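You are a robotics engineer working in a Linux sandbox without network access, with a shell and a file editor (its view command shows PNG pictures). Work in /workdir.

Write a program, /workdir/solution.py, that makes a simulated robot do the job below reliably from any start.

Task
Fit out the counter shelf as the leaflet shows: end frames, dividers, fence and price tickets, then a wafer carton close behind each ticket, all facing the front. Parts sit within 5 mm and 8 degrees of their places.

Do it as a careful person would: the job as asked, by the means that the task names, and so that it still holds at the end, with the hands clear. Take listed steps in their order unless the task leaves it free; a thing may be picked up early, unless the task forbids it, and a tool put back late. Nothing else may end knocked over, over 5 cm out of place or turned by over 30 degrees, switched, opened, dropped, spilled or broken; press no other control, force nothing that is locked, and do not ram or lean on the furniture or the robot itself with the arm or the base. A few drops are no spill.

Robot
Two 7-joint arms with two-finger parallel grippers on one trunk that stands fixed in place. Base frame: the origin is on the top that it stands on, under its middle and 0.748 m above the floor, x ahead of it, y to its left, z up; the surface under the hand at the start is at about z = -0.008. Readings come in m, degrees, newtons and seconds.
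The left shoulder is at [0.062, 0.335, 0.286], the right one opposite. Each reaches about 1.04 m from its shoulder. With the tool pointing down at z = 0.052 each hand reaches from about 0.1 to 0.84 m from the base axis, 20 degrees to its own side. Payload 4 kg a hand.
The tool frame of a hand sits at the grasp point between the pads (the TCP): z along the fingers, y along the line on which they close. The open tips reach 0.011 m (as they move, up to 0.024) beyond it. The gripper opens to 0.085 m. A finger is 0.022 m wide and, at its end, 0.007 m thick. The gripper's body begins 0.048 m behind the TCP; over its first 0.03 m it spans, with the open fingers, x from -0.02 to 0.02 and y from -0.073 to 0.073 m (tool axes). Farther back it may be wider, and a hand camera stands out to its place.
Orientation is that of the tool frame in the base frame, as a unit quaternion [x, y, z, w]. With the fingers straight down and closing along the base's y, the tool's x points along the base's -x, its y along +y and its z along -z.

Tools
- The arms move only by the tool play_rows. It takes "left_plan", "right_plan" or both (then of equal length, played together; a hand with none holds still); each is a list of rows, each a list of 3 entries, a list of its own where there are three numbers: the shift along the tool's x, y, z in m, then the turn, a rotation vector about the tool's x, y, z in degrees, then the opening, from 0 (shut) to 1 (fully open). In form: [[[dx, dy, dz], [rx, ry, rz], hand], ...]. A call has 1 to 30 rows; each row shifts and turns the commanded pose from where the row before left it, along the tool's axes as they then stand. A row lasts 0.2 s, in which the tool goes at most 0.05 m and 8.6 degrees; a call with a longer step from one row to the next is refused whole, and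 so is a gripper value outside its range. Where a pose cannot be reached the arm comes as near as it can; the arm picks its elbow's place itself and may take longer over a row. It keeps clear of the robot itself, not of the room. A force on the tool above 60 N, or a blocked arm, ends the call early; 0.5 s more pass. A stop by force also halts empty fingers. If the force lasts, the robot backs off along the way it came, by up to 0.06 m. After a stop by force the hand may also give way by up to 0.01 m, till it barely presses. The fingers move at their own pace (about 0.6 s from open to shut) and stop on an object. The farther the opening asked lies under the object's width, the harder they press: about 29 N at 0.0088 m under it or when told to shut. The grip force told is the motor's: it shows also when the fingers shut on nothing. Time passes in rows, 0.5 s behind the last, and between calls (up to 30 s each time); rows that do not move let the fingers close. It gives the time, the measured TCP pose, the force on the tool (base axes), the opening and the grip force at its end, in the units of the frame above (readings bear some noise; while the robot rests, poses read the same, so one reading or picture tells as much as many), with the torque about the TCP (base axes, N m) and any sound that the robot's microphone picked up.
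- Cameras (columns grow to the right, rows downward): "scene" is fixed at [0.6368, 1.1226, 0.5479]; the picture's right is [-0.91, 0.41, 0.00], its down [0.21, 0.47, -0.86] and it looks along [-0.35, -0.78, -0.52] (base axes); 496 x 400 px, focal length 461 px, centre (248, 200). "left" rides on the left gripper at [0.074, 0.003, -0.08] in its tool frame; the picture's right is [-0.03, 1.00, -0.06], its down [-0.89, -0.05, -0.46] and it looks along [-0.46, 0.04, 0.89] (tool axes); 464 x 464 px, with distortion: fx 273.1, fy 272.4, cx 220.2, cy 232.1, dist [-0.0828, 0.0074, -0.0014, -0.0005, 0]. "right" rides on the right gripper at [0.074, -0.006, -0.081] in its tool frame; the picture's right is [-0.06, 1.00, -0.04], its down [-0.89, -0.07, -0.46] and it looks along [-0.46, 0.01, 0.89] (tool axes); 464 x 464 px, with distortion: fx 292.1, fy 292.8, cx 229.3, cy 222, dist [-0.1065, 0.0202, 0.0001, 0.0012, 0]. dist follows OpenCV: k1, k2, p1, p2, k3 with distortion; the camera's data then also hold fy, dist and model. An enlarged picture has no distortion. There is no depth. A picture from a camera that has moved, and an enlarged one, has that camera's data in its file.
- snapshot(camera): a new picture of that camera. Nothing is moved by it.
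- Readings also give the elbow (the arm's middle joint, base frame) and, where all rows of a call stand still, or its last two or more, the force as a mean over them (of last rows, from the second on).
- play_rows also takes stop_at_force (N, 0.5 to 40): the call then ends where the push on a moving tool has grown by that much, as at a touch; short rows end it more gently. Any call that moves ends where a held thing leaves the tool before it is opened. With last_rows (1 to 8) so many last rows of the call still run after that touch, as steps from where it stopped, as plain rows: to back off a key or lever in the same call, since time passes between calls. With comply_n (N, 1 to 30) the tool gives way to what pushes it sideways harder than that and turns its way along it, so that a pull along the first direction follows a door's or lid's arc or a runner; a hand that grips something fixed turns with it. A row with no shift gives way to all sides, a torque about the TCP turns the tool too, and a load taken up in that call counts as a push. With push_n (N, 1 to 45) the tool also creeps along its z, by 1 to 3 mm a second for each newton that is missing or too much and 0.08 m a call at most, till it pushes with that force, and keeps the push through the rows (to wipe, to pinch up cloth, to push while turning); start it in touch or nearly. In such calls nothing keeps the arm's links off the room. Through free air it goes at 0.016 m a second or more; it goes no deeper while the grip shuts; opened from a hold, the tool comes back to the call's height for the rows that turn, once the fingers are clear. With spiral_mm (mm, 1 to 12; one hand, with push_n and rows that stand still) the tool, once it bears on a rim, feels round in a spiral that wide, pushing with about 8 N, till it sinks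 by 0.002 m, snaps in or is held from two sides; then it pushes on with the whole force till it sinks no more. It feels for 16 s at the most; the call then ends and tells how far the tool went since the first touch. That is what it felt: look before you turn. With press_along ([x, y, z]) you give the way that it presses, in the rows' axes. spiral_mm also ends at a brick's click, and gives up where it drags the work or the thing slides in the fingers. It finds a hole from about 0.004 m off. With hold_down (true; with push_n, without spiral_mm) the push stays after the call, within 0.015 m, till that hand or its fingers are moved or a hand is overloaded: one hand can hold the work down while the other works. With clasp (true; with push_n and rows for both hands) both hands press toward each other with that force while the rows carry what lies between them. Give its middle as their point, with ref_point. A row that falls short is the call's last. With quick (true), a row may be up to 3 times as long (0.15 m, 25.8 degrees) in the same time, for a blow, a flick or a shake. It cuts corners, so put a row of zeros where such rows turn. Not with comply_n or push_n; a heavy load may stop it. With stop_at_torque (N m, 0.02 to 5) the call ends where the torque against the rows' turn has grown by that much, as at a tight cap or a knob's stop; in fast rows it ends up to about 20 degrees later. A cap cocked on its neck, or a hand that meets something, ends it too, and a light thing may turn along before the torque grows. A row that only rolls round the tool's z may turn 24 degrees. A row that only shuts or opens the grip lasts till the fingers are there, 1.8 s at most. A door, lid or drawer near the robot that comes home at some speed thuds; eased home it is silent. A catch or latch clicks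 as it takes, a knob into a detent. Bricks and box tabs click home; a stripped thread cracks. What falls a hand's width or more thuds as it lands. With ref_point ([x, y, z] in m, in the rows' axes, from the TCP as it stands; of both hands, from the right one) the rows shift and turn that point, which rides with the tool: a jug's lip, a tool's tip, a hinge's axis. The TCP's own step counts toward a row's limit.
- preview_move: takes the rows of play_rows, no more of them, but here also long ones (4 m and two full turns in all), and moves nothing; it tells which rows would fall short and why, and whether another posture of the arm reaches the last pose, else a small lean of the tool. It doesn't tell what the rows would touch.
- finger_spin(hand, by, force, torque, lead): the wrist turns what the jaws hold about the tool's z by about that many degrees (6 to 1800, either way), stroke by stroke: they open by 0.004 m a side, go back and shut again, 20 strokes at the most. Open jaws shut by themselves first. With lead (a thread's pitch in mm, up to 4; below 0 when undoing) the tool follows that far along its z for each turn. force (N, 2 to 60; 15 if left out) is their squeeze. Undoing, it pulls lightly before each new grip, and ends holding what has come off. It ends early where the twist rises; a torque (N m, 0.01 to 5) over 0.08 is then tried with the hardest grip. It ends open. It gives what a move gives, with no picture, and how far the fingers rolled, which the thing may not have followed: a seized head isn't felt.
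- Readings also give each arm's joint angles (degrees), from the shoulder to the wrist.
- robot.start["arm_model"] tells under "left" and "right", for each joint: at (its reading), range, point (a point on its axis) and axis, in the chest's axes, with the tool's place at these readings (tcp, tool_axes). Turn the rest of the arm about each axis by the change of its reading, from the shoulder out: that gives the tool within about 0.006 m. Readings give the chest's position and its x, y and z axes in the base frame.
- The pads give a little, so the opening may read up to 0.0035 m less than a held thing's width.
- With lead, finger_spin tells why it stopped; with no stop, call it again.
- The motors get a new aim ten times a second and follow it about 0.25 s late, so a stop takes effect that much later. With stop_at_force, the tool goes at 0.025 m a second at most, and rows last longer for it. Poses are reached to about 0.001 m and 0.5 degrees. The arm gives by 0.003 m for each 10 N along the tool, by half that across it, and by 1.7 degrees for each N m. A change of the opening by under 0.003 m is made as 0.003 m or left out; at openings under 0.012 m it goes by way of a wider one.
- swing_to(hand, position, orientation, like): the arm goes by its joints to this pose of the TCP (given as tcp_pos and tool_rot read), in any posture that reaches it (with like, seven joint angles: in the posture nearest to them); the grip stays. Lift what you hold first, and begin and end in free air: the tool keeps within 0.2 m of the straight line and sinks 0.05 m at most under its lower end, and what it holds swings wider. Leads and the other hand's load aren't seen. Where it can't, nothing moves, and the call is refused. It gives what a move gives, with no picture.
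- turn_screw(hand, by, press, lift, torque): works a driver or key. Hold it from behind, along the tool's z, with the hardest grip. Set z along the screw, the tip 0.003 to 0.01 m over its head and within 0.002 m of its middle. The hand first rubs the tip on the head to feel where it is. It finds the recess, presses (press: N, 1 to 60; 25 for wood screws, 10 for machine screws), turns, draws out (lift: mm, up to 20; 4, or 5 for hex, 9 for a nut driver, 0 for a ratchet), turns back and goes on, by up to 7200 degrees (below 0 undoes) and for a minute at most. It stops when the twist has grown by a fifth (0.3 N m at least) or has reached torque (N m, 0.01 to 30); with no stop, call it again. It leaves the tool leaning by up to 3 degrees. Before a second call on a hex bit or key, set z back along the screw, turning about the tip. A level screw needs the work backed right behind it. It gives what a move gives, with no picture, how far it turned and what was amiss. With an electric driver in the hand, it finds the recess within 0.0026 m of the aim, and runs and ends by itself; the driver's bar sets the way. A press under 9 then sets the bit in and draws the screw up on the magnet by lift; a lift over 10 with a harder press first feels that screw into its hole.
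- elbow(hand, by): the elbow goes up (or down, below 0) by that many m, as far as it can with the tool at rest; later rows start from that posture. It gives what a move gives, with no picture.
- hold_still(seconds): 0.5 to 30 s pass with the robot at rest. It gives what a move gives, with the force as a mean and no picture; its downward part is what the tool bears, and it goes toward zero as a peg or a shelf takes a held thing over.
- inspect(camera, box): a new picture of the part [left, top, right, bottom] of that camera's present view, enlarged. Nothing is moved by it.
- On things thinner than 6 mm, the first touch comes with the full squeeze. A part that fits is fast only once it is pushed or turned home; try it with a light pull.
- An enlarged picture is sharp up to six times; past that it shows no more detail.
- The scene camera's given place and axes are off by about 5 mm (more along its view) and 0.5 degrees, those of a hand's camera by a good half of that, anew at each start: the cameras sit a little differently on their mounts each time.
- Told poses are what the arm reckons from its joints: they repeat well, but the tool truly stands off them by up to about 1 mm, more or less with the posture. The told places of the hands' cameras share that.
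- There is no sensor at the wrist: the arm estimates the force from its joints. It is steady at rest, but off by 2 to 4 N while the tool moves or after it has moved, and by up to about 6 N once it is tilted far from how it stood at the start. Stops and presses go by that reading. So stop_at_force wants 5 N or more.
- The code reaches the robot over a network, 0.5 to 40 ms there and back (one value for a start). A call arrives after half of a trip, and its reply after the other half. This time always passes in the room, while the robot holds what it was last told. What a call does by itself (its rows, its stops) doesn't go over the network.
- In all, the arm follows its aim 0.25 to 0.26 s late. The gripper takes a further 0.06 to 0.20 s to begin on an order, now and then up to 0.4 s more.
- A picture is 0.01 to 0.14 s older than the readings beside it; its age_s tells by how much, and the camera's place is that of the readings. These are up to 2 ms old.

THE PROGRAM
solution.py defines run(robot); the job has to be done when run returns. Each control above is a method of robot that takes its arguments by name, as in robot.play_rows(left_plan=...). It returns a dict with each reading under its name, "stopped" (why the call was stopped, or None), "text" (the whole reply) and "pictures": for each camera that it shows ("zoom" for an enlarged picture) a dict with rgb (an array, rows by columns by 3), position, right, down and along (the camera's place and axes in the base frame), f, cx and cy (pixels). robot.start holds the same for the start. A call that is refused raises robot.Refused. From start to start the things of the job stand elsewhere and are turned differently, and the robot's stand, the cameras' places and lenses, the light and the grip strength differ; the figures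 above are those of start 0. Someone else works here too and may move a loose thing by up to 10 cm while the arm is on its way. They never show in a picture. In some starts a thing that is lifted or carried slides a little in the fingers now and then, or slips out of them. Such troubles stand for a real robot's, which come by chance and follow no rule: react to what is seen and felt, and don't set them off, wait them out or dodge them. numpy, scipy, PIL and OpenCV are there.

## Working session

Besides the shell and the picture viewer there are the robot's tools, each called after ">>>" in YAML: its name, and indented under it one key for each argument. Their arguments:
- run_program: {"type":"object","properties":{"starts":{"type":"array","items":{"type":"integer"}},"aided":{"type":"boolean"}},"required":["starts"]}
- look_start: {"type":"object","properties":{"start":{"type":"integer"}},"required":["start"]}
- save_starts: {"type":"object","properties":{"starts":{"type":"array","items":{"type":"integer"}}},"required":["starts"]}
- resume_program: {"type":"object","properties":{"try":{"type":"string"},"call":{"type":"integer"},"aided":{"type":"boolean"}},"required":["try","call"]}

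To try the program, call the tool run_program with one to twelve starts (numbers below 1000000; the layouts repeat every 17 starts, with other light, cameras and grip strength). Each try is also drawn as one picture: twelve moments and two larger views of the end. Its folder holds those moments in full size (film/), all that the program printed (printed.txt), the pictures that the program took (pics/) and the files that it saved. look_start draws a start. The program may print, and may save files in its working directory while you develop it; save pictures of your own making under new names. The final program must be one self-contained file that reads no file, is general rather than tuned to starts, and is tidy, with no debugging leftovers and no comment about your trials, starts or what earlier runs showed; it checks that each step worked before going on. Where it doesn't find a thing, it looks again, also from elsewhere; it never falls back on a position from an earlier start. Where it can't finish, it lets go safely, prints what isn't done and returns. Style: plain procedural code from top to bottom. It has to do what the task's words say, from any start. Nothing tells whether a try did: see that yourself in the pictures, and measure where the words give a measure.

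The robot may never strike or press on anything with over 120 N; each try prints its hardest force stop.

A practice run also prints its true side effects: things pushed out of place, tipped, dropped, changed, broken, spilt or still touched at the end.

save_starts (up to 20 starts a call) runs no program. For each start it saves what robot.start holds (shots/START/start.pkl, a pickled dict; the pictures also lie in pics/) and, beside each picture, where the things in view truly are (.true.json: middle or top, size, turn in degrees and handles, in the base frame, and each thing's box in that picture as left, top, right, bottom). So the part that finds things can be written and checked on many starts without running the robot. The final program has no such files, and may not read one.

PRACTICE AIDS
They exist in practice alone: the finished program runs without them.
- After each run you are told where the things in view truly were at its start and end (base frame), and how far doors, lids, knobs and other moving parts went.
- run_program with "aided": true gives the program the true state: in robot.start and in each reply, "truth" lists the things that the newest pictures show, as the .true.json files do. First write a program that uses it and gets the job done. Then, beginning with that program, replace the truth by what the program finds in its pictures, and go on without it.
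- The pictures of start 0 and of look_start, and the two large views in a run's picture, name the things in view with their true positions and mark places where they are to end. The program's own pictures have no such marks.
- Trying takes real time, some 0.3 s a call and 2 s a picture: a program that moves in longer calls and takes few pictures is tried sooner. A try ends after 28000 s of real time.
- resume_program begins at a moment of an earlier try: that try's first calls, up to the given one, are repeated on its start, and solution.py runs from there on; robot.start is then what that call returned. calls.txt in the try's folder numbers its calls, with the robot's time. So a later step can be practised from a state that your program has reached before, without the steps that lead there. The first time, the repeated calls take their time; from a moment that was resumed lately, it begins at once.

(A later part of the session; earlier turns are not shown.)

```bash
cd /workdir/src; cat p6_survey.py p7_job.py
```

```text
# ---------------------------------------------------------------- looking round

def begin(robot):
    world.clear()
    world.update({"robot": robot, "readings": dict(robot.start), "scale": 1.0, "counter": 0.0,
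                  "shelf": None, "parts": [], "supplies": {},
                  "cast": {hand: np.ones(3) for hand in HANDS},
                  "mount error": {hand: np.eye(4) for hand in HANDS}})
    world["aim"] = {hand: tool_pose(hand) for hand in HANDS}
    world["opening"] = {hand: FULL_OPENING for hand in HANDS}
    world["lens"] = {hand: look(hand) for hand in HANDS}
    world["mount"] = {hand: inverse(tool_pose(hand)) @ world["lens"][hand]["told"] for hand in HANDS}


def search_shelf():
    """Look over the counter in front of the left arm until the shelf's sockets show."""
    for x, y, heading in ((0.33, 0.35, 135), (0.36, 0.33, 45), (0.4, 0.2, 0), (0.42, 0.48, 90), (0.27, 0.25, -45)):
        area = corners((0.36, 0.36, 0.05)) + (x, y, 0)
        found = guess_shelf(look_at("left", area, from_above(heading, 12), 0.38, heading))
        if found:
            return found
    raise Trouble("the shelf was not found")


def gauge_camera(hand):
    """Calibrate a hand's camera on the shelf's sockets; the left one also measures the shelf."""
    middle = 0.0 if hand == "left" else 0.1
    views = []
    for extra in (0, 20):
        yaw, sockets = yaw_of(world["shelf"]) + extra, carry(world["shelf"], world["scale"] * SOCKETS)
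        for x, half, distance, heading, slant in ((middle, 0.17 - middle / 2, 0.32, 270, 0),
                                                  (0.12, 0.05, 0.25, 180, 12), (1.6 * middle - 0.12, 0.05, 0.25, 180, 12),
                                                  (0, 0.17, 0.42, 180, 30), (middle, 0.17 - middle / 2, 0.32, 90, 5)):
            points = sockets[np.abs(SOCKETS[:, 0] - x) < half]
            views.append(look_at(hand, points, from_above(yaw + heading, slant), distance, yaw + heading))
        if calibrate(hand, views, measure_kit=hand == "left") < 0.1:
            pixels = np.vstack([view["rgb"][::8, ::8].reshape(-1, 3) + 1.0 for view in views])
            world["cast"][hand] = np.median(pixels / pixels.mean(1, keepdims=True), axis=0)
            world["counter"] = world["shelf"][2, 3]
            return
    raise Trouble(f"the {hand} camera could not be calibrated on the shelf")


def list_parts():
    """The parts in the leaflet's order, each with its place on the shelf."""
    rails = [("end frame", RAILS[0]), ("end frame", RAILS[-1])] + [("divider", x) for x in RAILS[1:-1]]
    entries = [(kind, "dark", scaled(x, 0.05, 0.03) @ turn("z", 90)) for kind, x in rails]
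    entries += [("ticket", colour, scaled(x, -0.054, 0.008)) for colour, x in zip(COLOURS, LANES)]
    entries += [("fence", "dark", scaled(0, -0.024, 0.03))]
    entries += [("carton", colour, scaled(x, 0.0025, 0.03)) for colour, x in zip(COLOURS, LANES)]
    return [{"kind": kind, "colour": colour, "place": place, "supply": "block" if kind in BARS else "insert",
             "pose": None, "home": None, "lost": True, "doubtful": False, "sureness": 0.0,
             "hand": None, "grip": None, "grasp": None, "failures": []} for kind, colour, place in entries]


def name_of(part):
    return part["kind"] if part["kind"] in BARS else f"{part['colour']} {part['kind']}"


def frame_points(part, *poses):
    """A few points spread over the part at these poses, to aim a camera at."""
    box = corners(size_of(part["kind"]))
    return np.vstack([carry(pose, np.vstack([box, (box + box.mean(0)) / 2])) for pose in poses])


def viewer(point):
    """The hand whose camera gets best at this point; the other one makes way."""
    near_right, near_left = (length((point - SHOULDER[hand])[:2]) for hand in ("right", "left"))
    hand = "right" if near_right < 0.6 or (near_left < 0.2 and near_right < 0.7) else "left"
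    park(OTHER[hand])
    return hand


def look_round(hand, middle, width, azimuth):
    """Pictures of the area round middle from above and from all sides."""
    area = carry(shift(*middle[:2], world["counter"]) @ turn("z", azimuth), corners((width, width, 0.12), 0.03))
    directions = [UP] + [from_above(azimuth + angle, 22) for angle in (0, 72, 144, 216, 288)]
    rise(hand)
    set_opening(hand, FULL_OPENING)
    return [look_at(hand, area, direction, 0.36) for direction in directions]


def read_prints(part, pose, views, flips):
    """The pose turned by that one of the flips which suits the prints; the first has the benefit of the doubt."""
    options = [about(middle_of(part["kind"], pose), flip) @ pose for flip in flips]
    if part["kind"] in BARS:
        return pose
    misfits = np.array([print_misfit(part, option, views) for option in options])
    misfits[0] -= part["sureness"]
    part["sureness"] = min(np.diff(np.sort(misfits))[0], 0.25)
    return options[misfits.argmin()]


def half_turns():
    """The turns about its middle after which a box fills the same room; the first two keep it upright."""
    return [np.eye(4)] + [turn(axis, 180) for axis in "zxy"]


def at_home(part):
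    return part["pose"] is None or (part["home"] is not None and length((pose_of(part) - part["home"])[:3, 3]) < 0.008)


def survey(supply):
    """Find the parts that stand in the drilled block or in the delivery insert."""
    hand, x, width = ("left", -0.29, 0.3) if supply == "block" else ("right", 0.29, 0.24)
    parts = [part for part in world["parts"] if part["supply"] == supply and at_home(part)]
    parts.sort(key=lambda part: -np.prod(SIZE[part["kind"]]))
    park(OTHER[hand])
    rise(hand)
    world["supplies"].pop(supply, None)
    for part in parts:
        part.update(lost=True, home=None)
    for y, azimuth in ((0.02, -90), (0.08, -54), (-0.04, -72)):
        missing = [part for part in parts if part["lost"]]
        middle = carry(world["shelf"], (x, y, 0))
        views = look_round(hand, middle, width, yaw_of(world["shelf"]) + azimuth) if missing else []
        for part in missing:
            pose = detect(part, views, middle, upright=True)
            if pose is not None:
                part.update(pose=fit_standing(part, pose, views)[0], lost=False)
        for part in missing:
            if not part["lost"]:
                part["pose"] = part["home"] = read_prints(part, part["pose"], views, half_turns()[:2])
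                part["doubtful"] = part["kind"] not in BARS and part["sureness"] < 0.05
    feet = [carry(part["pose"], corners(size_of(part["kind"]))[:4])[:, :2] for part in parts if not part["lost"]]
    if feet:
        middle, sides, angle = cv2.minAreaRect(np.float32(np.vstack(feet)))
        rim = cv2.boxPoints((middle, np.add(sides, 0.028), angle))
        world["supplies"][supply] = np.array([[(x, y, world["counter"] + z) for x, y in rim] for z in (0, SUPPLY_TOP - 0.002)])


def examine(part):
    """Look closely at a part from two sides and bring its pose up to date; if it is not there it is lost."""
    pose = part["pose"]
    hand, points = viewer(pose[:3, 3]), frame_points(part, pose)
    rise(hand)
    views = [look_at(hand, points, from_above(yaw_of(pose) + side, 28), 0.26, part=part) for side in (-90, 90)]
    leeway = (0.006, 0.006, 0.004, 6, *[0.4 / size_of(part["kind"])[0]] * 2)
    pose, match, _ = polish(part, pose, views, leeway)
    if match > 0.6:
        part.update(pose=read_prints(part, pose, views, half_turns()[:2 if at_home(part) else 4]), doubtful=False)
    elif at_home(part):
        survey(part["supply"])
    else:
        part["lost"] = True


def search_for(part):
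    """Look for a lost part, first where it was last and then all over the counter."""
    last = part["pose"] if part["pose"] is not None else world["shelf"]
    places = carry(world["shelf"], [(0, 0, 0), (-0.3, 0, 0), (0.3, 0, 0), (0.15, 0.2, 0), (-0.2, 0.2, 0)])
    for middle in (last[:3, 3], *sorted(places, key=lambda place: length(place - last[:3, 3]))):
        views = look_round(viewer(middle), middle, 0.22, 360 * chance.random())
        slots = [slot for slot in (part["home"], *stations(part)[::2]) if slot is not None]
        fits = [fit_standing(part, slot, views) for slot in slots if length(slot[:2, 3] - middle[:2]) < 0.15]
        pose = next((pose for pose, match, seen in fits if match > 0.8 and seen > 0.25), None)
        pose = detect(part, views, middle, upright=False) if pose is None else pose
        if pose is not None:
            flips = sorted(half_turns(), key=lambda flip: length(rotation_vector(inverse(last) @ pose @ flip)))
            part["sureness"] = 0.02
            part.update(pose=read_prints(part, pose, views, flips), lost=False, doubtful=True)
            return
    raise Trouble("it was not found")


# ---------------------------------------------------------------- handling the parts

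def is_gripped(hand, grasp):
    if grasp["width"] < 0.01:
        return 0.0012 < grip_width(hand) < grasp["width"] + 0.003
    return world["readings"][hand + "_grip_force"] > 2 and abs(grip_width(hand) - grasp["width"]) < 0.006


def close_on(hand, grasp):
    """Shut on a thin part; squeeze a wide one only as hard as it takes."""
    if grasp["width"] < 0.01:
        set_opening(hand, 0)
        return
    for under in (0.0035, 0.0066):
        set_opening(hand, grasp["width"] - under)
        if world["readings"][hand + "_grip_force"] > 4.5:
            return


def let_go(hand, grasp):
    """Open the fingers a little and draw them back."""
    set_opening(hand, min(grasp["opening"], grasp["width"] + 0.01))
    feel_toward(hand, world["aim"][hand] @ shift(z=-grasp["depth"] - 0.02), force=10)


def take(part):
    """Pick the part up, or take it out of the other hand."""
    giver = part["hand"]
    for hand, grasp, tool in ranked_grasps(part):
        if not giver:
            park(OTHER[hand])
        set_opening(hand, grasp["opening"])
        way = way_to(hand, stand_off(tool, grasp), [tool])
        part["failures"].append((hand, tool))
        if way:
            break
    else:
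        raise Trouble("no hand can get at it")
    move(hand, *way)
    rest()

    pose = pose_of(part)
    spot = tool @ shift(z=tip_reach(grasp["width"]) - grasp["depth"])
    leeway = (0.003, 0.004, 0.001, 1, 0.3, 0.15 / size_of(part["kind"])[0])
    seen_at, match, seen = polish(part, pose, [look(hand, frame_points(part, pose))], leeway, spot, rounds=4)
    aside = (inverse(spot) @ seen_at @ inverse(pose) @ spot)[1, 3]
    if match > 0.55 and abs(aside) < 0.005:
        tool = tool @ shift(y=aside)
    elif seen > 0.2 and not giver and not part.pop("looked again", False):
        part["failures"].pop()
        part["looked again"] = True
        raise Trouble("it is not where it was")

    tip_travel = tip_reach(grasp["width"]) - tip_reach(grasp["opening"])
    beyond = 0 if grasp["depth"] else 0.006 + tip_travel
    shortfall = feel_toward(hand, tool @ shift(z=beyond))
    if shortfall < beyond + 0.002:
        if shortfall > 0:
            move(hand, world["aim"][hand] @ shift(z=-tip_travel - 0.0003))
        close_on(hand, grasp)
    if not is_gripped(hand, grasp):
        let_go(hand, grasp)
        raise Trouble("the fingers did not get hold of it")

    given_by = part["grip"]
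    part.update(hand=hand, grip=grasp, grasp=grasp["tool"] @ inverse(tool) @ tool_pose(hand))
    if giver:
        let_go(giver, given_by)
    else:
        gripped_at = world["aim"][hand]
        way_out = pose_of(part)[:3, 2] if stands_upright(pose) else UP
        if feel_toward(hand, shift(*0.028 * way_out) @ gripped_at, force=15) > 0.002:
            feel_toward(hand, gripped_at, force=15)
            part["hand"] = None
            let_go(hand, grasp)
            raise Trouble("it is stuck")
    part["failures"].pop()


def watch(part, points, avoid=None):
    """A picture of the held part by the free hand, from well beside the plane of the pads."""
    closing = tool_pose(part["hand"])[:3, 1]
    directions = np.array([from_above(azimuth, slant) for azimuth in range(0, 360, 15) for slant in (5, 25, 45, 58)])
    suitable = np.abs(directions @ closing) > 0.6
    if avoid is not None:
        suitable &= directions @ unit(camera_pose(avoid)[:3, 3] - points.mean(0)) < 0.85
    return look_at(OTHER[part["hand"]], points, directions[suitable], 0.27, part=part)


def measure_grasp(part, views, leeway=(0.006, 0.0005, 0.01, 0.5, 4, 0.3)):
    """See how the part sits in the fingers now. Returns whether the pictures tell."""
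    tool = tool_pose(part["hand"])
    pose, match, seen = polish(part, pose_of(part), views, leeway, pivot=tool @ shift(z=0.012))
    if match > 0.6 and seen > 0.15:
        part["grasp"] = inverse(pose) @ tool
    return match > 0.6 and seen > 0.15


def follow_shelf(views):
    """Move the shelf, with all that stands on it, to where the pictures show it."""
    drift = shelf_drift(views)


def way_down(part, pose):
    """Poses of the part from just above all that is near down to this one, keeping off a leaning end frame."""
    points, solids = part_body(part["kind"])[1], scenery(without=part)

    def room(x, z):
        return gap(carry(pose @ shift(x, 0, z), points), solids)

    top = 0.016 + next((z for z in np.arange(0.02, 0.15, 0.004) if room(0, z) > 0.011), 0.15)
    aside = max((0, -0.003, 0.003), key=lambda x: min(room(x, 0.08), 0.006))
    steps = [(aside, top), (aside, 0.085), (0, 0.07)] if aside else [(0, top)]
    return [pose @ shift(x, 0, z) for x, z in steps] + [pose]


def lowest_hold(part, pose):
    """How far above this pose the part has to be let go, if the fingers would meet something farther down."""
    points = carry(pose @ part["grasp"], hand_body(part["grip"]["opening"])[1])
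    solids = scenery(without=part)
    return next((z for z in np.arange(0, 0.012, 0.001) if gap(points + z * UP, solids) > 0.003), 0)


def set_down(part, pose):
    """Carry the held part to this pose on the shelf, seat it while the other hand watches, and let go."""
    hand, watcher, grip = part["hand"], OTHER[part["hand"]], part["grip"]
    part["failures"].append((hand, pose @ grip["tool"]))
    place = inverse(world["shelf"]) @ pose
    park(watcher)
    travel(hand, way_down(part, pose)[0] @ part["grasp"], [pose @ part["grasp"]])
    set_opening(watcher, FULL_OPENING)
    points = frame_points(part, pose_of(part), pose)
    view = watch(part, points)
    if not measure_grasp(part, [view]):
        view = watch(part, points, avoid=view)
        if not measure_grasp(part, [view], (0.01, 0.001, 0.012, 2, 12, 1)):
            raise Trouble("it cannot be made out in the fingers")
    flip = inverse(read_prints(part, pose_of(part), [view], half_turns())) @ pose_of(part)
    if not np.allclose(flip, np.eye(4)):
        part.update(grasp=flip @ part["grasp"],
                    grip=min(grasps_of(part["kind"]), key=lambda each: np.abs(each["tool"] - flip @ grip["tool"]).sum()))
        raise Trouble("it is the wrong way round")

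    for x, y in ((0, 0), (0, 0), (0, 0.002), (0, -0.002), (0.002, 0), (-0.002, 0)):
        follow_shelf([look(hand)])
        pose = world["shelf"] @ place
        way = [each @ shift(x, y) for each in way_down(part, pose)]
        height = lowest_hold(part, pose)
        for each in way[:-1] + [shift(z=height) @ way[-1]]:
            if feel_toward(hand, each @ part["grasp"]) > 0:
                break
        measure_grasp(part, [look(watcher, frame_points(part, pose_of(part)))], (0.002, 0.0003, 0.008, 0.3, 2, 0.2))
        if (pose_of(part) - pose)[2, 3] < height + 0.005:
            break
        feel_toward(hand, shift(z=(way[0] - pose_of(part))[2, 3]) @ world["aim"][hand], force=15)
        measure_grasp(part, [look(watcher, points)], (0.006, 0.0005, 0.01, 0.5, 8, 0.3))
    else:
        raise Trouble("it does not go in")

    part["failures"].pop()
    part.update(hand=None, pose=pose, doubtful=True)
    let_go(hand, grip)
    seen_at, match, seen = fit_standing(part, pose, [look(each, frame_points(part, pose)) for each in HANDS])
    if match > 0.6 and seen > 0.15 and lies_near(part, seen_at, pose):
        part.update(pose=seen_at, doubtful=False)


def hand_over(part, pose):
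    """Hold the part out at this pose for the other hand to take."""
    giver, taker = part["hand"], OTHER[part["hand"]]
    park(taker)
    travel(giver, pose @ part["grip"]["tool"])
    set_opening(taker, FULL_OPENING)
    points, away = frame_points(part, pose_of(part)), tool_pose(giver)[:3, 2]
    azimuth = np.degrees(np.arctan2(away[1], away[0]))
    views = [look_at(taker, points, from_above(azimuth + side, slant), 0.22, part=part)
             for side, slant in ((0, 10), (-60, 45), (60, 45))]
    if not measure_grasp(part, views, (0.008, 0.002, 0.005, 12, 12, 3)):
        raise Trouble("it cannot be made out in the fingers")
    take(part)


def pass_on(part):
    """Bring the held part one step nearer to its place."""
    row, grip = HANDS.index(part["hand"]), part["grip"]
    poses, tables = routes(part)
    costs = tables[:, row, grip["number"]]
    meeting = exchange(part, part["hand"], grip, tables.min(0)) if costs.min() > 16 else None
    if meeting is not None:
        hand_over(part, meeting)
    elif np.isfinite(costs.min()):
        set_down(part, poses[costs.argmin()])
    else:
        lay_aside(part)


def lay_aside(part):
    """Lower the held part to where it was picked up until it touches, and let go."""
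    hand = part["hand"]
    way = way_to(hand, shift(z=0.04) @ part["pose"] @ part["grasp"])
    if way:
        move(hand, *way)
    lowest = carry(pose_of(part), part_body(part["kind"])[1])[:, 2].min()
    feel_toward(hand, shift(z=world["counter"] - lowest) @ world["aim"][hand], force=5)
    part.update(pose=pose_of(part), hand=None, doubtful=True)
    let_go(hand, part["grip"])


# ---------------------------------------------------------------- the job

def lies_near(part, pose, wanted):
    """Whether the part is where it is wanted. A seat keeps its part nearer than the pictures can tell."""
    miss = inverse(middle_of(part["kind"], wanted)) @ middle_of(part["kind"], pose)
    slack = 0.8 if part["kind"] == "carton" else 1.2
    return length(miss[:3, 3]) < slack * 0.005 and length(rotation_vector(miss)) < slack * 8


def is_placed(part):
    return (not (part["lost"] or part["hand"] or part["doubtful"])
            and any(lies_near(part, part["pose"], goal) for goal in goal_poses(part)))


def install(part):
    """Work on one part until it is seen in its place, whatever happens to it on the way."""
    troubles = 0
    for _ in range(30):
        if part["hand"] and not is_gripped(part["hand"], part["grip"]):
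            print(f"The {name_of(part)} slipped out of the fingers.")
            part.update(pose=pose_of(part), hand=None, lost=True, failures=[])
        if is_placed(part) or troubles > (2 if part["lost"] else 6):
            break
        step = search_for if part["lost"] else pass_on if part["hand"] else examine if part["doubtful"] else take
        try:
            step(part)
        except (Trouble, world["robot"].Refused) as trouble:
            print(f"The {name_of(part)}: {trouble}.")
            troubles += not part["hand"] or is_gripped(part["hand"], part["grip"])
            part["doubtful"] = True
    if part["hand"]:
        lay_aside(part)


def review():
    """Look the whole shelf over, and doubt every part that is not seen in its place."""
    park("right")
    set_opening("left", FULL_OPENING)
    yaw = yaw_of(world["shelf"])
    area = carry(world["shelf"] @ scaled(y=0.025), corners(world["scale"] * np.array([0.32, 0.17, 0.15]), 0.04))
    views = [look_at("left", area, from_above(yaw + azimuth, slant), 0.33)
             for azimuth, slant in ((-120, 35), (180, 30), (0, 0), (30, 25))]
    follow_shelf(views)
    for part in filter(is_placed, world["parts"]):
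        part["pose"], match, _ = fit_standing(part, part["pose"], views)
        part["doubtful"] = match < 0.6 or not is_placed(part)


def fit_out():
    park("right")
    world["shelf"], world["scale"] = search_shelf()
    gauge_camera("left")
    world["parts"] = list_parts()
    survey("block")
    park("left")
    gauge_camera("right")
    survey("insert")
    for _ in range(3):
        for part in world["parts"]:
            install(part)
        review()
        if all(map(is_placed, world["parts"])):
            return


def run(robot):
    begin(robot)
    for step, *arguments in ((fit_out,), (park, "right"), (park, "left")):
        try:
            step(*arguments)
        except (Trouble, robot.Refused) as trouble:
            print(f"Stopped: {trouble}.")
    undone = [name_of(part) for part in world["parts"] or list_parts() if not is_placed(part)]
    print("Not done: " + ", ".join(undone) + "." if undone else "The shelf is fitted out.")
```

```bash
cd /workdir/src; cat p3_vision.py
```

```text
# ---------------------------------------------------------------- pictures

def view_from(picture, hand):
    told = np.eye(4)
    told[:3] = np.column_stack([picture[key] for key in ("right", "down", "along", "position")])
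    return {"rgb": picture["rgb"], "hand": hand, "told": told, "maps": {},
            "focal": np.array([picture["f"], picture.get("fy", picture["f"])]),
            "centre": np.array([picture["cx"], picture["cy"]]) - 0.5,
            "dist": picture.get("dist"),
            "hands": [(tool_pose(h), grip_width(h)) for h in HANDS],
            "other arm": arm_solids(OTHER[hand])}


def camera_pose(view):
    return view["told"] @ world["mount error"][view["hand"]]


def project(view, points):
    """Pixel places (column, row) of points given in the base frame."""
    local = carry(inverse(camera_pose(view)), points)
    flat = local[..., :2] / np.maximum(local[..., 2:], 1e-3)
    if view["dist"] is not None:
        k1, k2, p1, p2, k3 = view["dist"]
        x, y = np.moveaxis(np.clip(flat, -1.6, 1.6), -1, 0)
        r2 = np.minimum(x * x + y * y, 2.5)
        flat = flat * (1 + r2 * (k1 + r2 * (k2 + r2 * k3)))[..., None] + np.stack(
            [2 * p1 * x * y + p2 * (r2 + 2 * x * x), 2 * p2 * x * y + p1 * (r2 + 2 * y * y)], -1)
    return flat * view["focal"] + view["centre"]


def lens_at(hand, pose):
    """What is needed to project into this hand's camera with the tool at this pose."""
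    return dict(world["lens"][hand], told=pose @ world["mount"][hand])


def look(hand, points=None):
    """A picture from this hand's camera, enlarged round the points if there are any."""
    if points is not None:
        side = world["lens"][hand]["rgb"].shape[0]
        pixels = np.clip(project(lens_at(hand, tool_pose(hand)), points), 0, side)
        half = max(np.ptp(pixels, axis=0).max() / 2 + 14, side / 12)
        if half < 0.42 * side:
            middle = np.clip((pixels.min(0) + pixels.max(0)) / 2, half, side - half)
            box = [int(round(v)) for v in (*(middle - half), *(middle + half))]
            return view_from(world["robot"].inspect(camera=hand, box=box)["pictures"]["zoom"], hand)
    return view_from(world["robot"].snapshot(camera=hand)["pictures"][hand], hand)


def sample(image, pixels):
    return map_coordinates(image, [pixels[..., 1], pixels[..., 0]], order=1, mode="nearest")


def hidden_by_hands(view):
    mask = np.zeros(view["rgb"].shape[:2], np.uint8)
    for pose, opening in view["hands"]:
        for prism in hand_prisms(opening):
            points = carry(pose, prism.reshape(-1, 3))
            if carry(inverse(camera_pose(view)), points)[:, 2].min() > 0.004:
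                pixels = np.round(np.clip(project(view, points), -2e4, 2e4) * 8).astype(np.int32)
                cv2.fillConvexPoly(mask, cv2.convexHull(pixels), 1, shift=3)
    mask = cv2.dilate(mask, np.ones((3, 3), np.uint8), iterations=5)
    mask[:2] = mask[-2:] = mask[:, :2] = mask[:, -2:] = 1
    return mask


def picture_map(view, name):
    """One figure for each pixel: whether a hand hides it, how bright or dark it is, or how like a colour."""
    if name not in view["maps"]:
        r, g, b = np.moveaxis(view["rgb"] / world["cast"][view["hand"]], -1, 0)
        if name == "hidden":
            image = hidden_by_hands(view)
        elif name == "bright":
            image = (r + g + b) / 3
        elif name == "dark":
            image = -0.5 * np.log(np.maximum(np.maximum(r, g), b) + 15)
        else:
            excess = {"red": r - g - np.abs(g - b) / 2, "yellow": np.minimum(r, g) - b,
                      "green": g - np.maximum(r, b), "purple": 1.3 * (np.minimum(b, 1.5 * r) - g)}[name]
            image = np.maximum(excess / 150, 0)
        view["maps"][name] = image.astype(np.float32)
    return view["maps"][name]


def flatten(view, name, middle, half, step):
    """A map of the picture laid onto the level square round middle; columns along x, rows along y."""
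    ticks = np.arange(-round(half / step), round(half / step) + 1) * step
    x, y = np.meshgrid(ticks, ticks)
    points = np.stack([x, y, 0 * x], -1) + middle
    return sample(picture_map(view, name), project(view, points)), points


def looked_at(view, height):
    """Where the middle of the picture's free part meets a level plane."""
    camera = camera_pose(view)
    ray = camera[:3, :3] @ np.r_[(np.array([0.5, 0.4]) * view["rgb"].shape[0] - view["centre"]) / view["focal"], 1]
    return camera[:3, 3] + ray * (height - camera[2, 3]) / ray[2]


# ---------------------------------------------------------------- finding the shelf

def rim_likeness(image, step):
    """How much each place of a flattened picture looks like the bright rim of a socket."""
    inner, outer = world["scale"] * RIM_INNER, world["scale"] * RIM_OUTER
    ticks = np.arange(-round(0.009 / step), round(0.009 / step) + 1) * step
    radius = np.hypot(*np.meshgrid(ticks, ticks))
    disc = (radius < outer + 0.002).astype(np.float32)
    disc /= disc.sum()
    rim = np.clip((radius - inner) / 0.001 + 0.5, 0, 1) * np.clip((outer - radius) / 0.001 + 0.5, 0, 1)
    rim -= (rim * disc).sum()
    spread = cv2.filter2D(image ** 2, -1, disc) - cv2.filter2D(image, -1, disc) ** 2
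    return cv2.filter2D(image, -1, rim * disc) / np.sqrt((np.abs(spread) + 9) * (rim ** 2 * disc).sum())


def guess_shelf(view):
    """Pose and scale of the shelf from the pattern of its sockets in one picture, or None."""
    height = world["counter"] + SOCKETS[0, 2] * world["scale"]
    image, points = flatten(view, "bright", looked_at(view, height), 0.36, 0.001)
    likeness = rim_likeness(image, 0.001)
    peaks = (likeness == maximum_filter(likeness, 11)) & (likeness > 0.35)
    rims = (points[peaks] @ (1, 1j, 0))[np.argsort(-likeness[peaks])[:60]]
    pattern = SOCKETS @ (1, 1j, 0)
    most, best = 8, None
    for a, b in itertools.permutations(rims, 2):
        factor = (b - a) / (pattern[2] - pattern[0])
        if 0.82 < abs(factor) < 1.18:
            for first in (0, 1, 2, 5, 6, 7):
                gaps = np.abs((a + factor * (pattern - pattern[first]))[:, None] - rims)
                hit = gaps.min(1) < 0.005
                if hit.sum() > most and hit[10:].any():
                    most, best = hit.sum(), np.polyfit(pattern[hit], rims[gaps.argmin(1)[hit]], 1)
    if best is None:
        return None
    factor, origin = best
    return shift(origin.real, origin.imag, world["counter"]) @ turn("z", np.angle(factor, deg=True)), abs(factor)


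def find_rims(view, search):
    """The numbers and pixel places of the sockets seen within search of where they should be."""
    angles = np.linspace(0, 2 * np.pi, 48, endpoint=False)
    spokes = np.column_stack([np.cos(angles), np.sin(angles), 0 * angles])
    numbers, pixels = [], []
    for number, middle in enumerate(carry(world["shelf"], world["scale"] * SOCKETS)):
        if sample(picture_map(view, "hidden"), project(view, middle + 0.008 * spokes)).any():
            continue
        image, points = flatten(view, "bright", middle, search + 0.009, 0.0003)
        likeness = rim_likeness(image, 0.0003)[30:-30, 30:-30]
        if likeness.max() < 0.55:
            continue
        middle = points[30:-30, 30:-30].reshape(-1, 3)[likeness.argmax()]
        offset = 0
        for radius, sign in ((RIM_INNER, 1), (RIM_OUTER, -1)):
            radii = radius * world["scale"] + np.linspace(-0.001, 0.001, 41)
            profiles = sample(picture_map(view, "bright"), project(view, middle + radii[:, None, None] * spokes))
            slopes = sign * gaussian_filter1d(profiles, 5, axis=0, order=1, mode="nearest")
            offset = offset + radii[slopes.argmax(0)] @ spokes / len(spokes)
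        numbers.append(number)
        pixels.append(project(view, middle + offset))
    return np.array(numbers, int), np.reshape(pixels, (-1, 2))


def rim_misses(view, numbers, pixels, shelf):
    """How far, in millimetres, the sighted sockets lie from those of a shelf at this pose."""
    points = carry(shelf, world["scale"] * SOCKETS[numbers])
    distance = length(points - view["told"][:3, 3])[:, None]
    return (1000 * (project(view, points) - pixels) * distance / view["focal"]).ravel()


def calibrate(hand, views, measure_kit):
    """Fit the camera's seat on its mount together with the shelf's pose. Returns the mean miss in mm.

    The arm's own error at each picture is fitted as well, and held small.
    """
    stiffness = np.r_[[20] * 3, [12] * 3, [0] * 5 if measure_kit else [50, 50, 120, 30, 1e4],
                      np.tile([170] * 3 + [50] * 3, len(views))]
    for search in (0.011, 0.003):
        sightings = [(view, *find_rims(view, search)) for view in views]
        if sum(len(numbers) >= 4 for _, numbers, _ in sightings) < 4:
            return np.inf
        shelf, scale = world["shelf"], world["scale"]

        def misses(x):
            world["mount error"][hand] = nudge(x)
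            world["shelf"] = shelf @ nudge([*x[6:9], 0, 0, x[9]])
            world["scale"] = scale + x[10]
            return np.concatenate([stiffness * x] + [
                rim_misses(*sighting, world["shelf"] @ nudge(arm_error))
                for sighting, arm_error in zip(sightings, x[11:].reshape(-1, 6))])

        best = least_squares(misses, np.zeros(len(stiffness)), loss="soft_l1", f_scale=0.2, x_scale=1e-3).x
        miss = np.abs(misses(best)).mean()
    return miss


def shelf_drift(views):
    """The level shift and turn that brings the shelf to where its sockets are seen, or None if too few are."""
    sightings = [(view, *find_rims(view, 0.005)) for view in views]
    if sum(len(numbers) for _, numbers, _ in sightings) < 3:
        return None

    def misses(x):
        shelf = world["shelf"] @ nudge([x[0], x[1], 0, 0, 0, x[2]])
        return np.concatenate([x * (30, 30, 20)] + [rim_misses(*sighting, shelf) for sighting in sightings])

    x, y, angle = least_squares(misses, np.zeros(3), loss="soft_l1", f_scale=0.3, x_scale=1e-3).x
    return nudge([x, y, 0, 0, 0, angle])


# ---------------------------------------------------------------- finding the parts

def face_edges(kind, normal):
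    """The four edges of a box's face, each as a row of points in the part's frame."""
    box = corners(size_of(kind))
    face = box[(box - box.mean(0)) @ normal > 0][[0, 1, 3, 2]]
    return [np.linspace(a + 0.001 * unit(b - a), b + 0.001 * unit(a - b), 6 + int(length(a - b) / 0.003))
            for a, b in zip(face, np.roll(face, 1, 0))]


def outline(kind, eye, up):
    """Points of a part's outline as seen from the eye, and the outward direction at each; all in its frame.

    Of a box, the upper face stands out by its light, and faces seen at a flat angle lose their colour.
    """
    points, outward = [np.zeros((0, 3))], [np.zeros((0, 3))]
    if kind in BARS:
        for a, b, radius in wires_of(kind):
            spine = beads(a, b, 0.004)
            across = unit(np.cross(b - a, spine - eye))
            for side in (across, -across):
                free = ~screened(eye, spine + (radius + 0.001) * side, part_body(kind)[0], beyond=1)
                points.append((spine + radius * side)[free])
                outward.append(side[free])
    else:
        for normal in np.vstack([np.eye(3), -np.eye(3)]):
            edges = face_edges(kind, normal)
            middle, upper = np.vstack(edges).mean(0), normal @ up == np.abs(up).max()
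            for edge in edges if normal @ unit(eye - middle) > (0.1 if upper else 0.45) else []:
                across = unit(np.cross(edge[-1] - edge[0], edge - eye))
                across *= np.sign(((edge - middle) * across).sum(1))[:, None]
                free = upper | ~screened(eye, edge + 0.0001 * across, part_body(kind)[0], beyond=1)
                points.append(edge[free])
                outward.append(across[free])
    return np.vstack(points), np.vstack(outward)


def edge_profiles(part, pose, view, solids, offsets):
    """The visible outline in the base frame, how much like the part's edge the picture is at these
    offsets across it, and the share of the outline that is visible."""
    eye = camera_pose(view)[:3, 3]
    points, outward = outline(part["kind"], carry(inverse(pose), eye), pose[2, :3])
    points, outward = carry(pose, points), outward @ pose[:3, :3].T
    seen = sample(picture_map(view, "hidden"), project(view, points)) == 0
    seen &= ~screened(eye, points, np.vstack([solids, view["other arm"]]))
    points, outward = points[seen], outward[seen]
    pixels = project(view, points[:, None] + outward[:, None] * offsets[:, None])
    blur = max(0.7 * length(pose[:3, 3] - eye) / view["focal"][0], 0.0003) / (offsets[1] - offsets[0])
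    profiles = sample(picture_map(view, part["colour"]), pixels)
    drop = np.maximum(-3 * blur * gaussian_filter1d(profiles, blur, axis=1, order=1, mode="nearest"), 0)
    likeness = drop / (drop + 0.1)
    likeness[sample(picture_map(view, "hidden"), pixels) > 0] = 0.15
    return points, outward, likeness, seen.sum() / max(len(seen), 1)


def polish(part, pose, views, leeway, pivot=None, rounds=5):
    """Fit a part's outline to the pictures. The leeway is three shifts and three turns in the pivot's axes.

    Returns the pose, the share of the visible outline that lies on an edge, and the share that is visible.
    """
    pivot = middle_of(part["kind"], pose) if pivot is None else pivot
    leeway = np.r_[leeway[:3], np.radians(leeway[3:])] + 1e-9
    solids = scenery(without=part)
    step, moved = 0.0002, np.zeros(6)
    offsets = step * np.arange(-110, 111)
    for spread in (*0.5 ** np.arange(rounds), 0):
        now = pivot @ nudge(moved)
        sights = [edge_profiles(part, now @ inverse(pivot) @ pose, view, solids, offsets) for view in views]
        points, outward, likeness = (np.vstack([sight[i] for sight in sights]) for i in range(3))
        if len(points) < 12:
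            return pose, 0.0, 0.0
        outward = outward @ now[:3, :3]
        levers = np.hstack([outward, np.cross(carry(inverse(now), points), outward)]) / step
        starts = np.arange(len(points)) * len(offsets)
        best = np.zeros(6)
        for width in spread * 0.6 ** np.arange(5 if spread else 0):
            slack = 0.25 * width * length(levers * leeway).mean()
            widened = gaussian_filter1d(maximum_filter1d(likeness, 1 + 2 * int(slack), axis=1), 0.5 + slack, axis=1)
            trials = best + width * leeway * np.vstack([np.zeros(6), chance.normal(size=(600, 6))])
            places = np.clip(trials @ levers.T + len(offsets) / 2, 0, len(offsets) - 1).astype(int)
            scores = widened.ravel()[places + starts].mean(1) - 0.002 * (((moved + trials) / leeway) ** 2).sum(1)
            best = trials[scores.argmax()]
        moved += best
    on_edge = likeness[:, np.abs(offsets) < 0.0007].max(1) > 0.4
    return now @ inverse(pivot) @ pose, on_edge.mean(), np.mean([sight[3] for sight in sights])


def fit_standing(part, pose, views):
    """Polish the pose of a part that stands upright, where a thin one may lean a little."""
    lean, twist = 0.7 if part["kind"] == "carton" else 3, 0.15 / size_of(part["kind"])[0]
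    return polish(part, pose, views, (0.003, 0.002, 0.001, lean, twist / 4, twist), pivot=pose @ shift(z=0.01), rounds=4)


def traces(view, colour, level):
    """The pixels that may lie on a wire, or on the edge of a face of this colour."""
    image = cv2.GaussianBlur(picture_map(view, colour), (0, 0), 0.7)
    patch = cv2.getStructuringElement(cv2.MORPH_ELLIPSE, (1 + 2 * int(view["focal"][0] / 45),) * 2)
    cross = cv2.getStructuringElement(cv2.MORPH_CROSS, (3, 3))
    if colour == "dark":
        return cv2.dilate(cv2.morphologyEx(image, cv2.MORPH_TOPHAT, patch), cross) > level
    return cv2.morphologyEx(image, cv2.MORPH_GRADIENT, np.ones((3, 3), np.uint8)) > level


def carve(part, views, middle, heights, level):
    """The points of free space round middle that lie on such traces in most of the pictures."""
    pitch = 0.0025
    ticks = np.arange(-0.24, 0.24, pitch)
    layer = np.stack(np.meshgrid(ticks + middle[0], ticks + middle[1], [world["counter"]]), -1).reshape(-1, 3)
    verdicts = [np.where(picture_map(view, "hidden") > 0, 0, 2.0 * traces(view, part["colour"], level) - 1)
                for view in views]
    solids, cloud = scenery(without=part), []
    for height in np.arange(*heights, pitch):
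        points, hits, misses = layer + height * UP, np.zeros(len(layer)), np.zeros(len(layer))
        for view, verdict in zip(views, verdicts):
            columns, rows = np.clip(project(view, points) + 0.5, 0, len(verdict) - 1).astype(int).T
            hits, misses = hits + (verdict[rows, columns] > 0), misses + (verdict[rows, columns] < 0)
            alive = misses <= len(views) // (5 if part["kind"] in BARS else 3)
            points, hits, misses = points[alive], hits[alive], misses[alive]
        points = points[hits >= 3 + (misses > 0)]
        cloud.append(points[distances(points, solids).min(0) > 0.0025])
    return np.vstack(cloud)


def nestle(kind, model, cloud, upright):
    """Different poses of the part at which these of its points lie within the cloud, the best first."""
    tree, count = cKDTree(cloud), 1000
    model = model[chance.choice(len(model), 48, replace=False)] - size_of(kind)[2] / 2 * UP
    turns = Rotation.from_quat(chance.normal(size=(count, 4)) * ((0, 0, 1, 1) if upright else 1)).as_matrix()
    middles = cloud[chance.integers(len(cloud), size=count)] - turns @ model.mean(0)
    if upright:
        middles[:, 2] = world["counter"] + SUPPLY_FLOOR + size_of(kind)[2] / 2
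    free = np.array([1, 1, 0 if upright else 1])
    for radius in np.geomspace(0.03, 0.004, 16):
        points = model @ turns.transpose(0, 2, 1) + middles[:, None]
        misses, nearest = tree.query(points, eps=0.3, distance_upper_bound=3 * radius)
        weights = (1e-9 + 1 / (1 + (misses / radius) ** 2))[..., None]
        weights /= weights.sum(1, keepdims=True)
        targets = points + (cloud[nearest % len(cloud)] - points) * free
        source, target = (weights * points).sum(1), (weights * targets).sum(1)
        overlap = ((targets - target[:, None]) * weights * free).transpose(0, 2, 1) @ ((points - source[:, None]) * free)
        left, _, right = np.linalg.svd(overlap + np.diag(1.0 - free) + 1e-7 * np.eye(3))
        left[:, :, 2] *= np.linalg.det(left @ right)[:, None]
        turns = left @ right @ turns
        middles = (left @ right @ (middles - source)[..., None])[..., 0] + target
    underside = (kind not in BARS) & (turns[:, 2] @ model.mean(0) < 0)
    poses, taken = [], []
    for i in np.argsort(np.clip(misses, 0.002, 0.006).mean(1) + underside)[:300]:
        if all(other.query(points[i])[0].max() > 0.008 for other in taken):
            pose = shift(*middles[i])
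            pose[:3, :3] = turns[i]
            poses.append(pose @ shift(z=-size_of(kind)[2] / 2))
            taken.append(cKDTree(carry(poses[-1], part_body(kind)[1])))
    return poses


def detect(part, views, middle, upright):
    """The pose of a part somewhere round middle, or None. Upright means as it stands in the supply."""
    kind, heights = part["kind"], (0.002, 0.2)
    leeway = (0.004, 0.004, 0.001, 3, 0.3, 4) if upright else (0.005, 0.005, 0.005, 8, 6, 6)
    if kind == "fence":
        leeway = (*leeway[:4], leeway[4] / 3, leeway[5] / 3)
    if kind in BARS:
        models = [part_body(kind)[1]]
    elif upright:
        models, heights = [np.vstack(face_edges(kind, UP))], SUPPLY_FLOOR + size_of(kind)[2] + np.array([-0.002, 0.003])
    else:
        models = [np.vstack(face_edges(kind, normal)) for normal in np.eye(3)[kind == "ticket":]]
    best, found = 0.0, None
    for level in (0.17, 0.12, 0.24, 0.08):
        cloud = carve(part, views, middle, heights, level)
        for model in models if len(cloud) > 30 else []:
            for pose in nestle(kind, model, cloud, upright)[:5]:
                pose, match, seen = polish(part, pose, views, leeway, rounds=3)
                inside = distances(carry(pose, part_body(kind)[1]), scenery(without=part)).min(0) < 0.001
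                score = match * min(1, 0.6 + seen) - inside.mean()
                if score > best:
                    best, found = score, pose
        if best > 0.8:
            break
    return found if best > 0.6 else None


def print_misfit(part, pose, views):
    """How badly the bands of print on a box at this pose agree with the pictures."""
    heights = np.linspace(0.07, 0.93, 44)
    x, z = np.meshgrid(np.linspace(-0.41, 0.41, 50), heights)
    solids, misfit = scenery(without=part), 0.0
    for side, view in itertools.product((-1, 1), views):
        points = carry(pose, np.stack([x, 0 * x + side / 2, z], -1) * size_of(part["kind"]))
        eye, pixels = camera_pose(view)[:3, 3], project(view, points)
        covered = screened(eye, points.reshape(-1, 3), np.vstack([solids, view["other arm"]])).reshape(x.shape)
        seen = maximum_filter1d((covered + sample(picture_map(view, "hidden"), pixels)).max(1), 7) == 0
        face = np.log(15 + np.dstack([sample(view["rgb"][..., i] * 1.0, pixels) for i in range(3)]))
        fine, coarse = (cv2.GaussianBlur(face, (0, 0), sigmaX=sigma, sigmaY=1.2) for sigma in (1, 5))
        busy = np.clip(np.log2(length(fine - coarse).mean(1) / 0.025 + 1e-6) / 3, 0, 1)
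        tone = fine.mean((1, 2))
        light = np.clip((tone - gaussian_filter1d(tone * seen, 6) / gaussian_filter1d(seen + 1e-6, 6)) / 0.1, -1, 1)
        busy_print, light_print = (np.interp(10 * heights, range(1, 10), row) for row in PRINTS[part["kind"], side])
        facing = side * pose[:3, 1] @ unit(eye - points.mean((0, 1)))
        misfit += np.clip(2.5 * facing - 0.4, 0, 1) * (seen * ((busy - busy_print) ** 2 + (light - light_print) ** 2 / 3)).mean()
    return misfit
```

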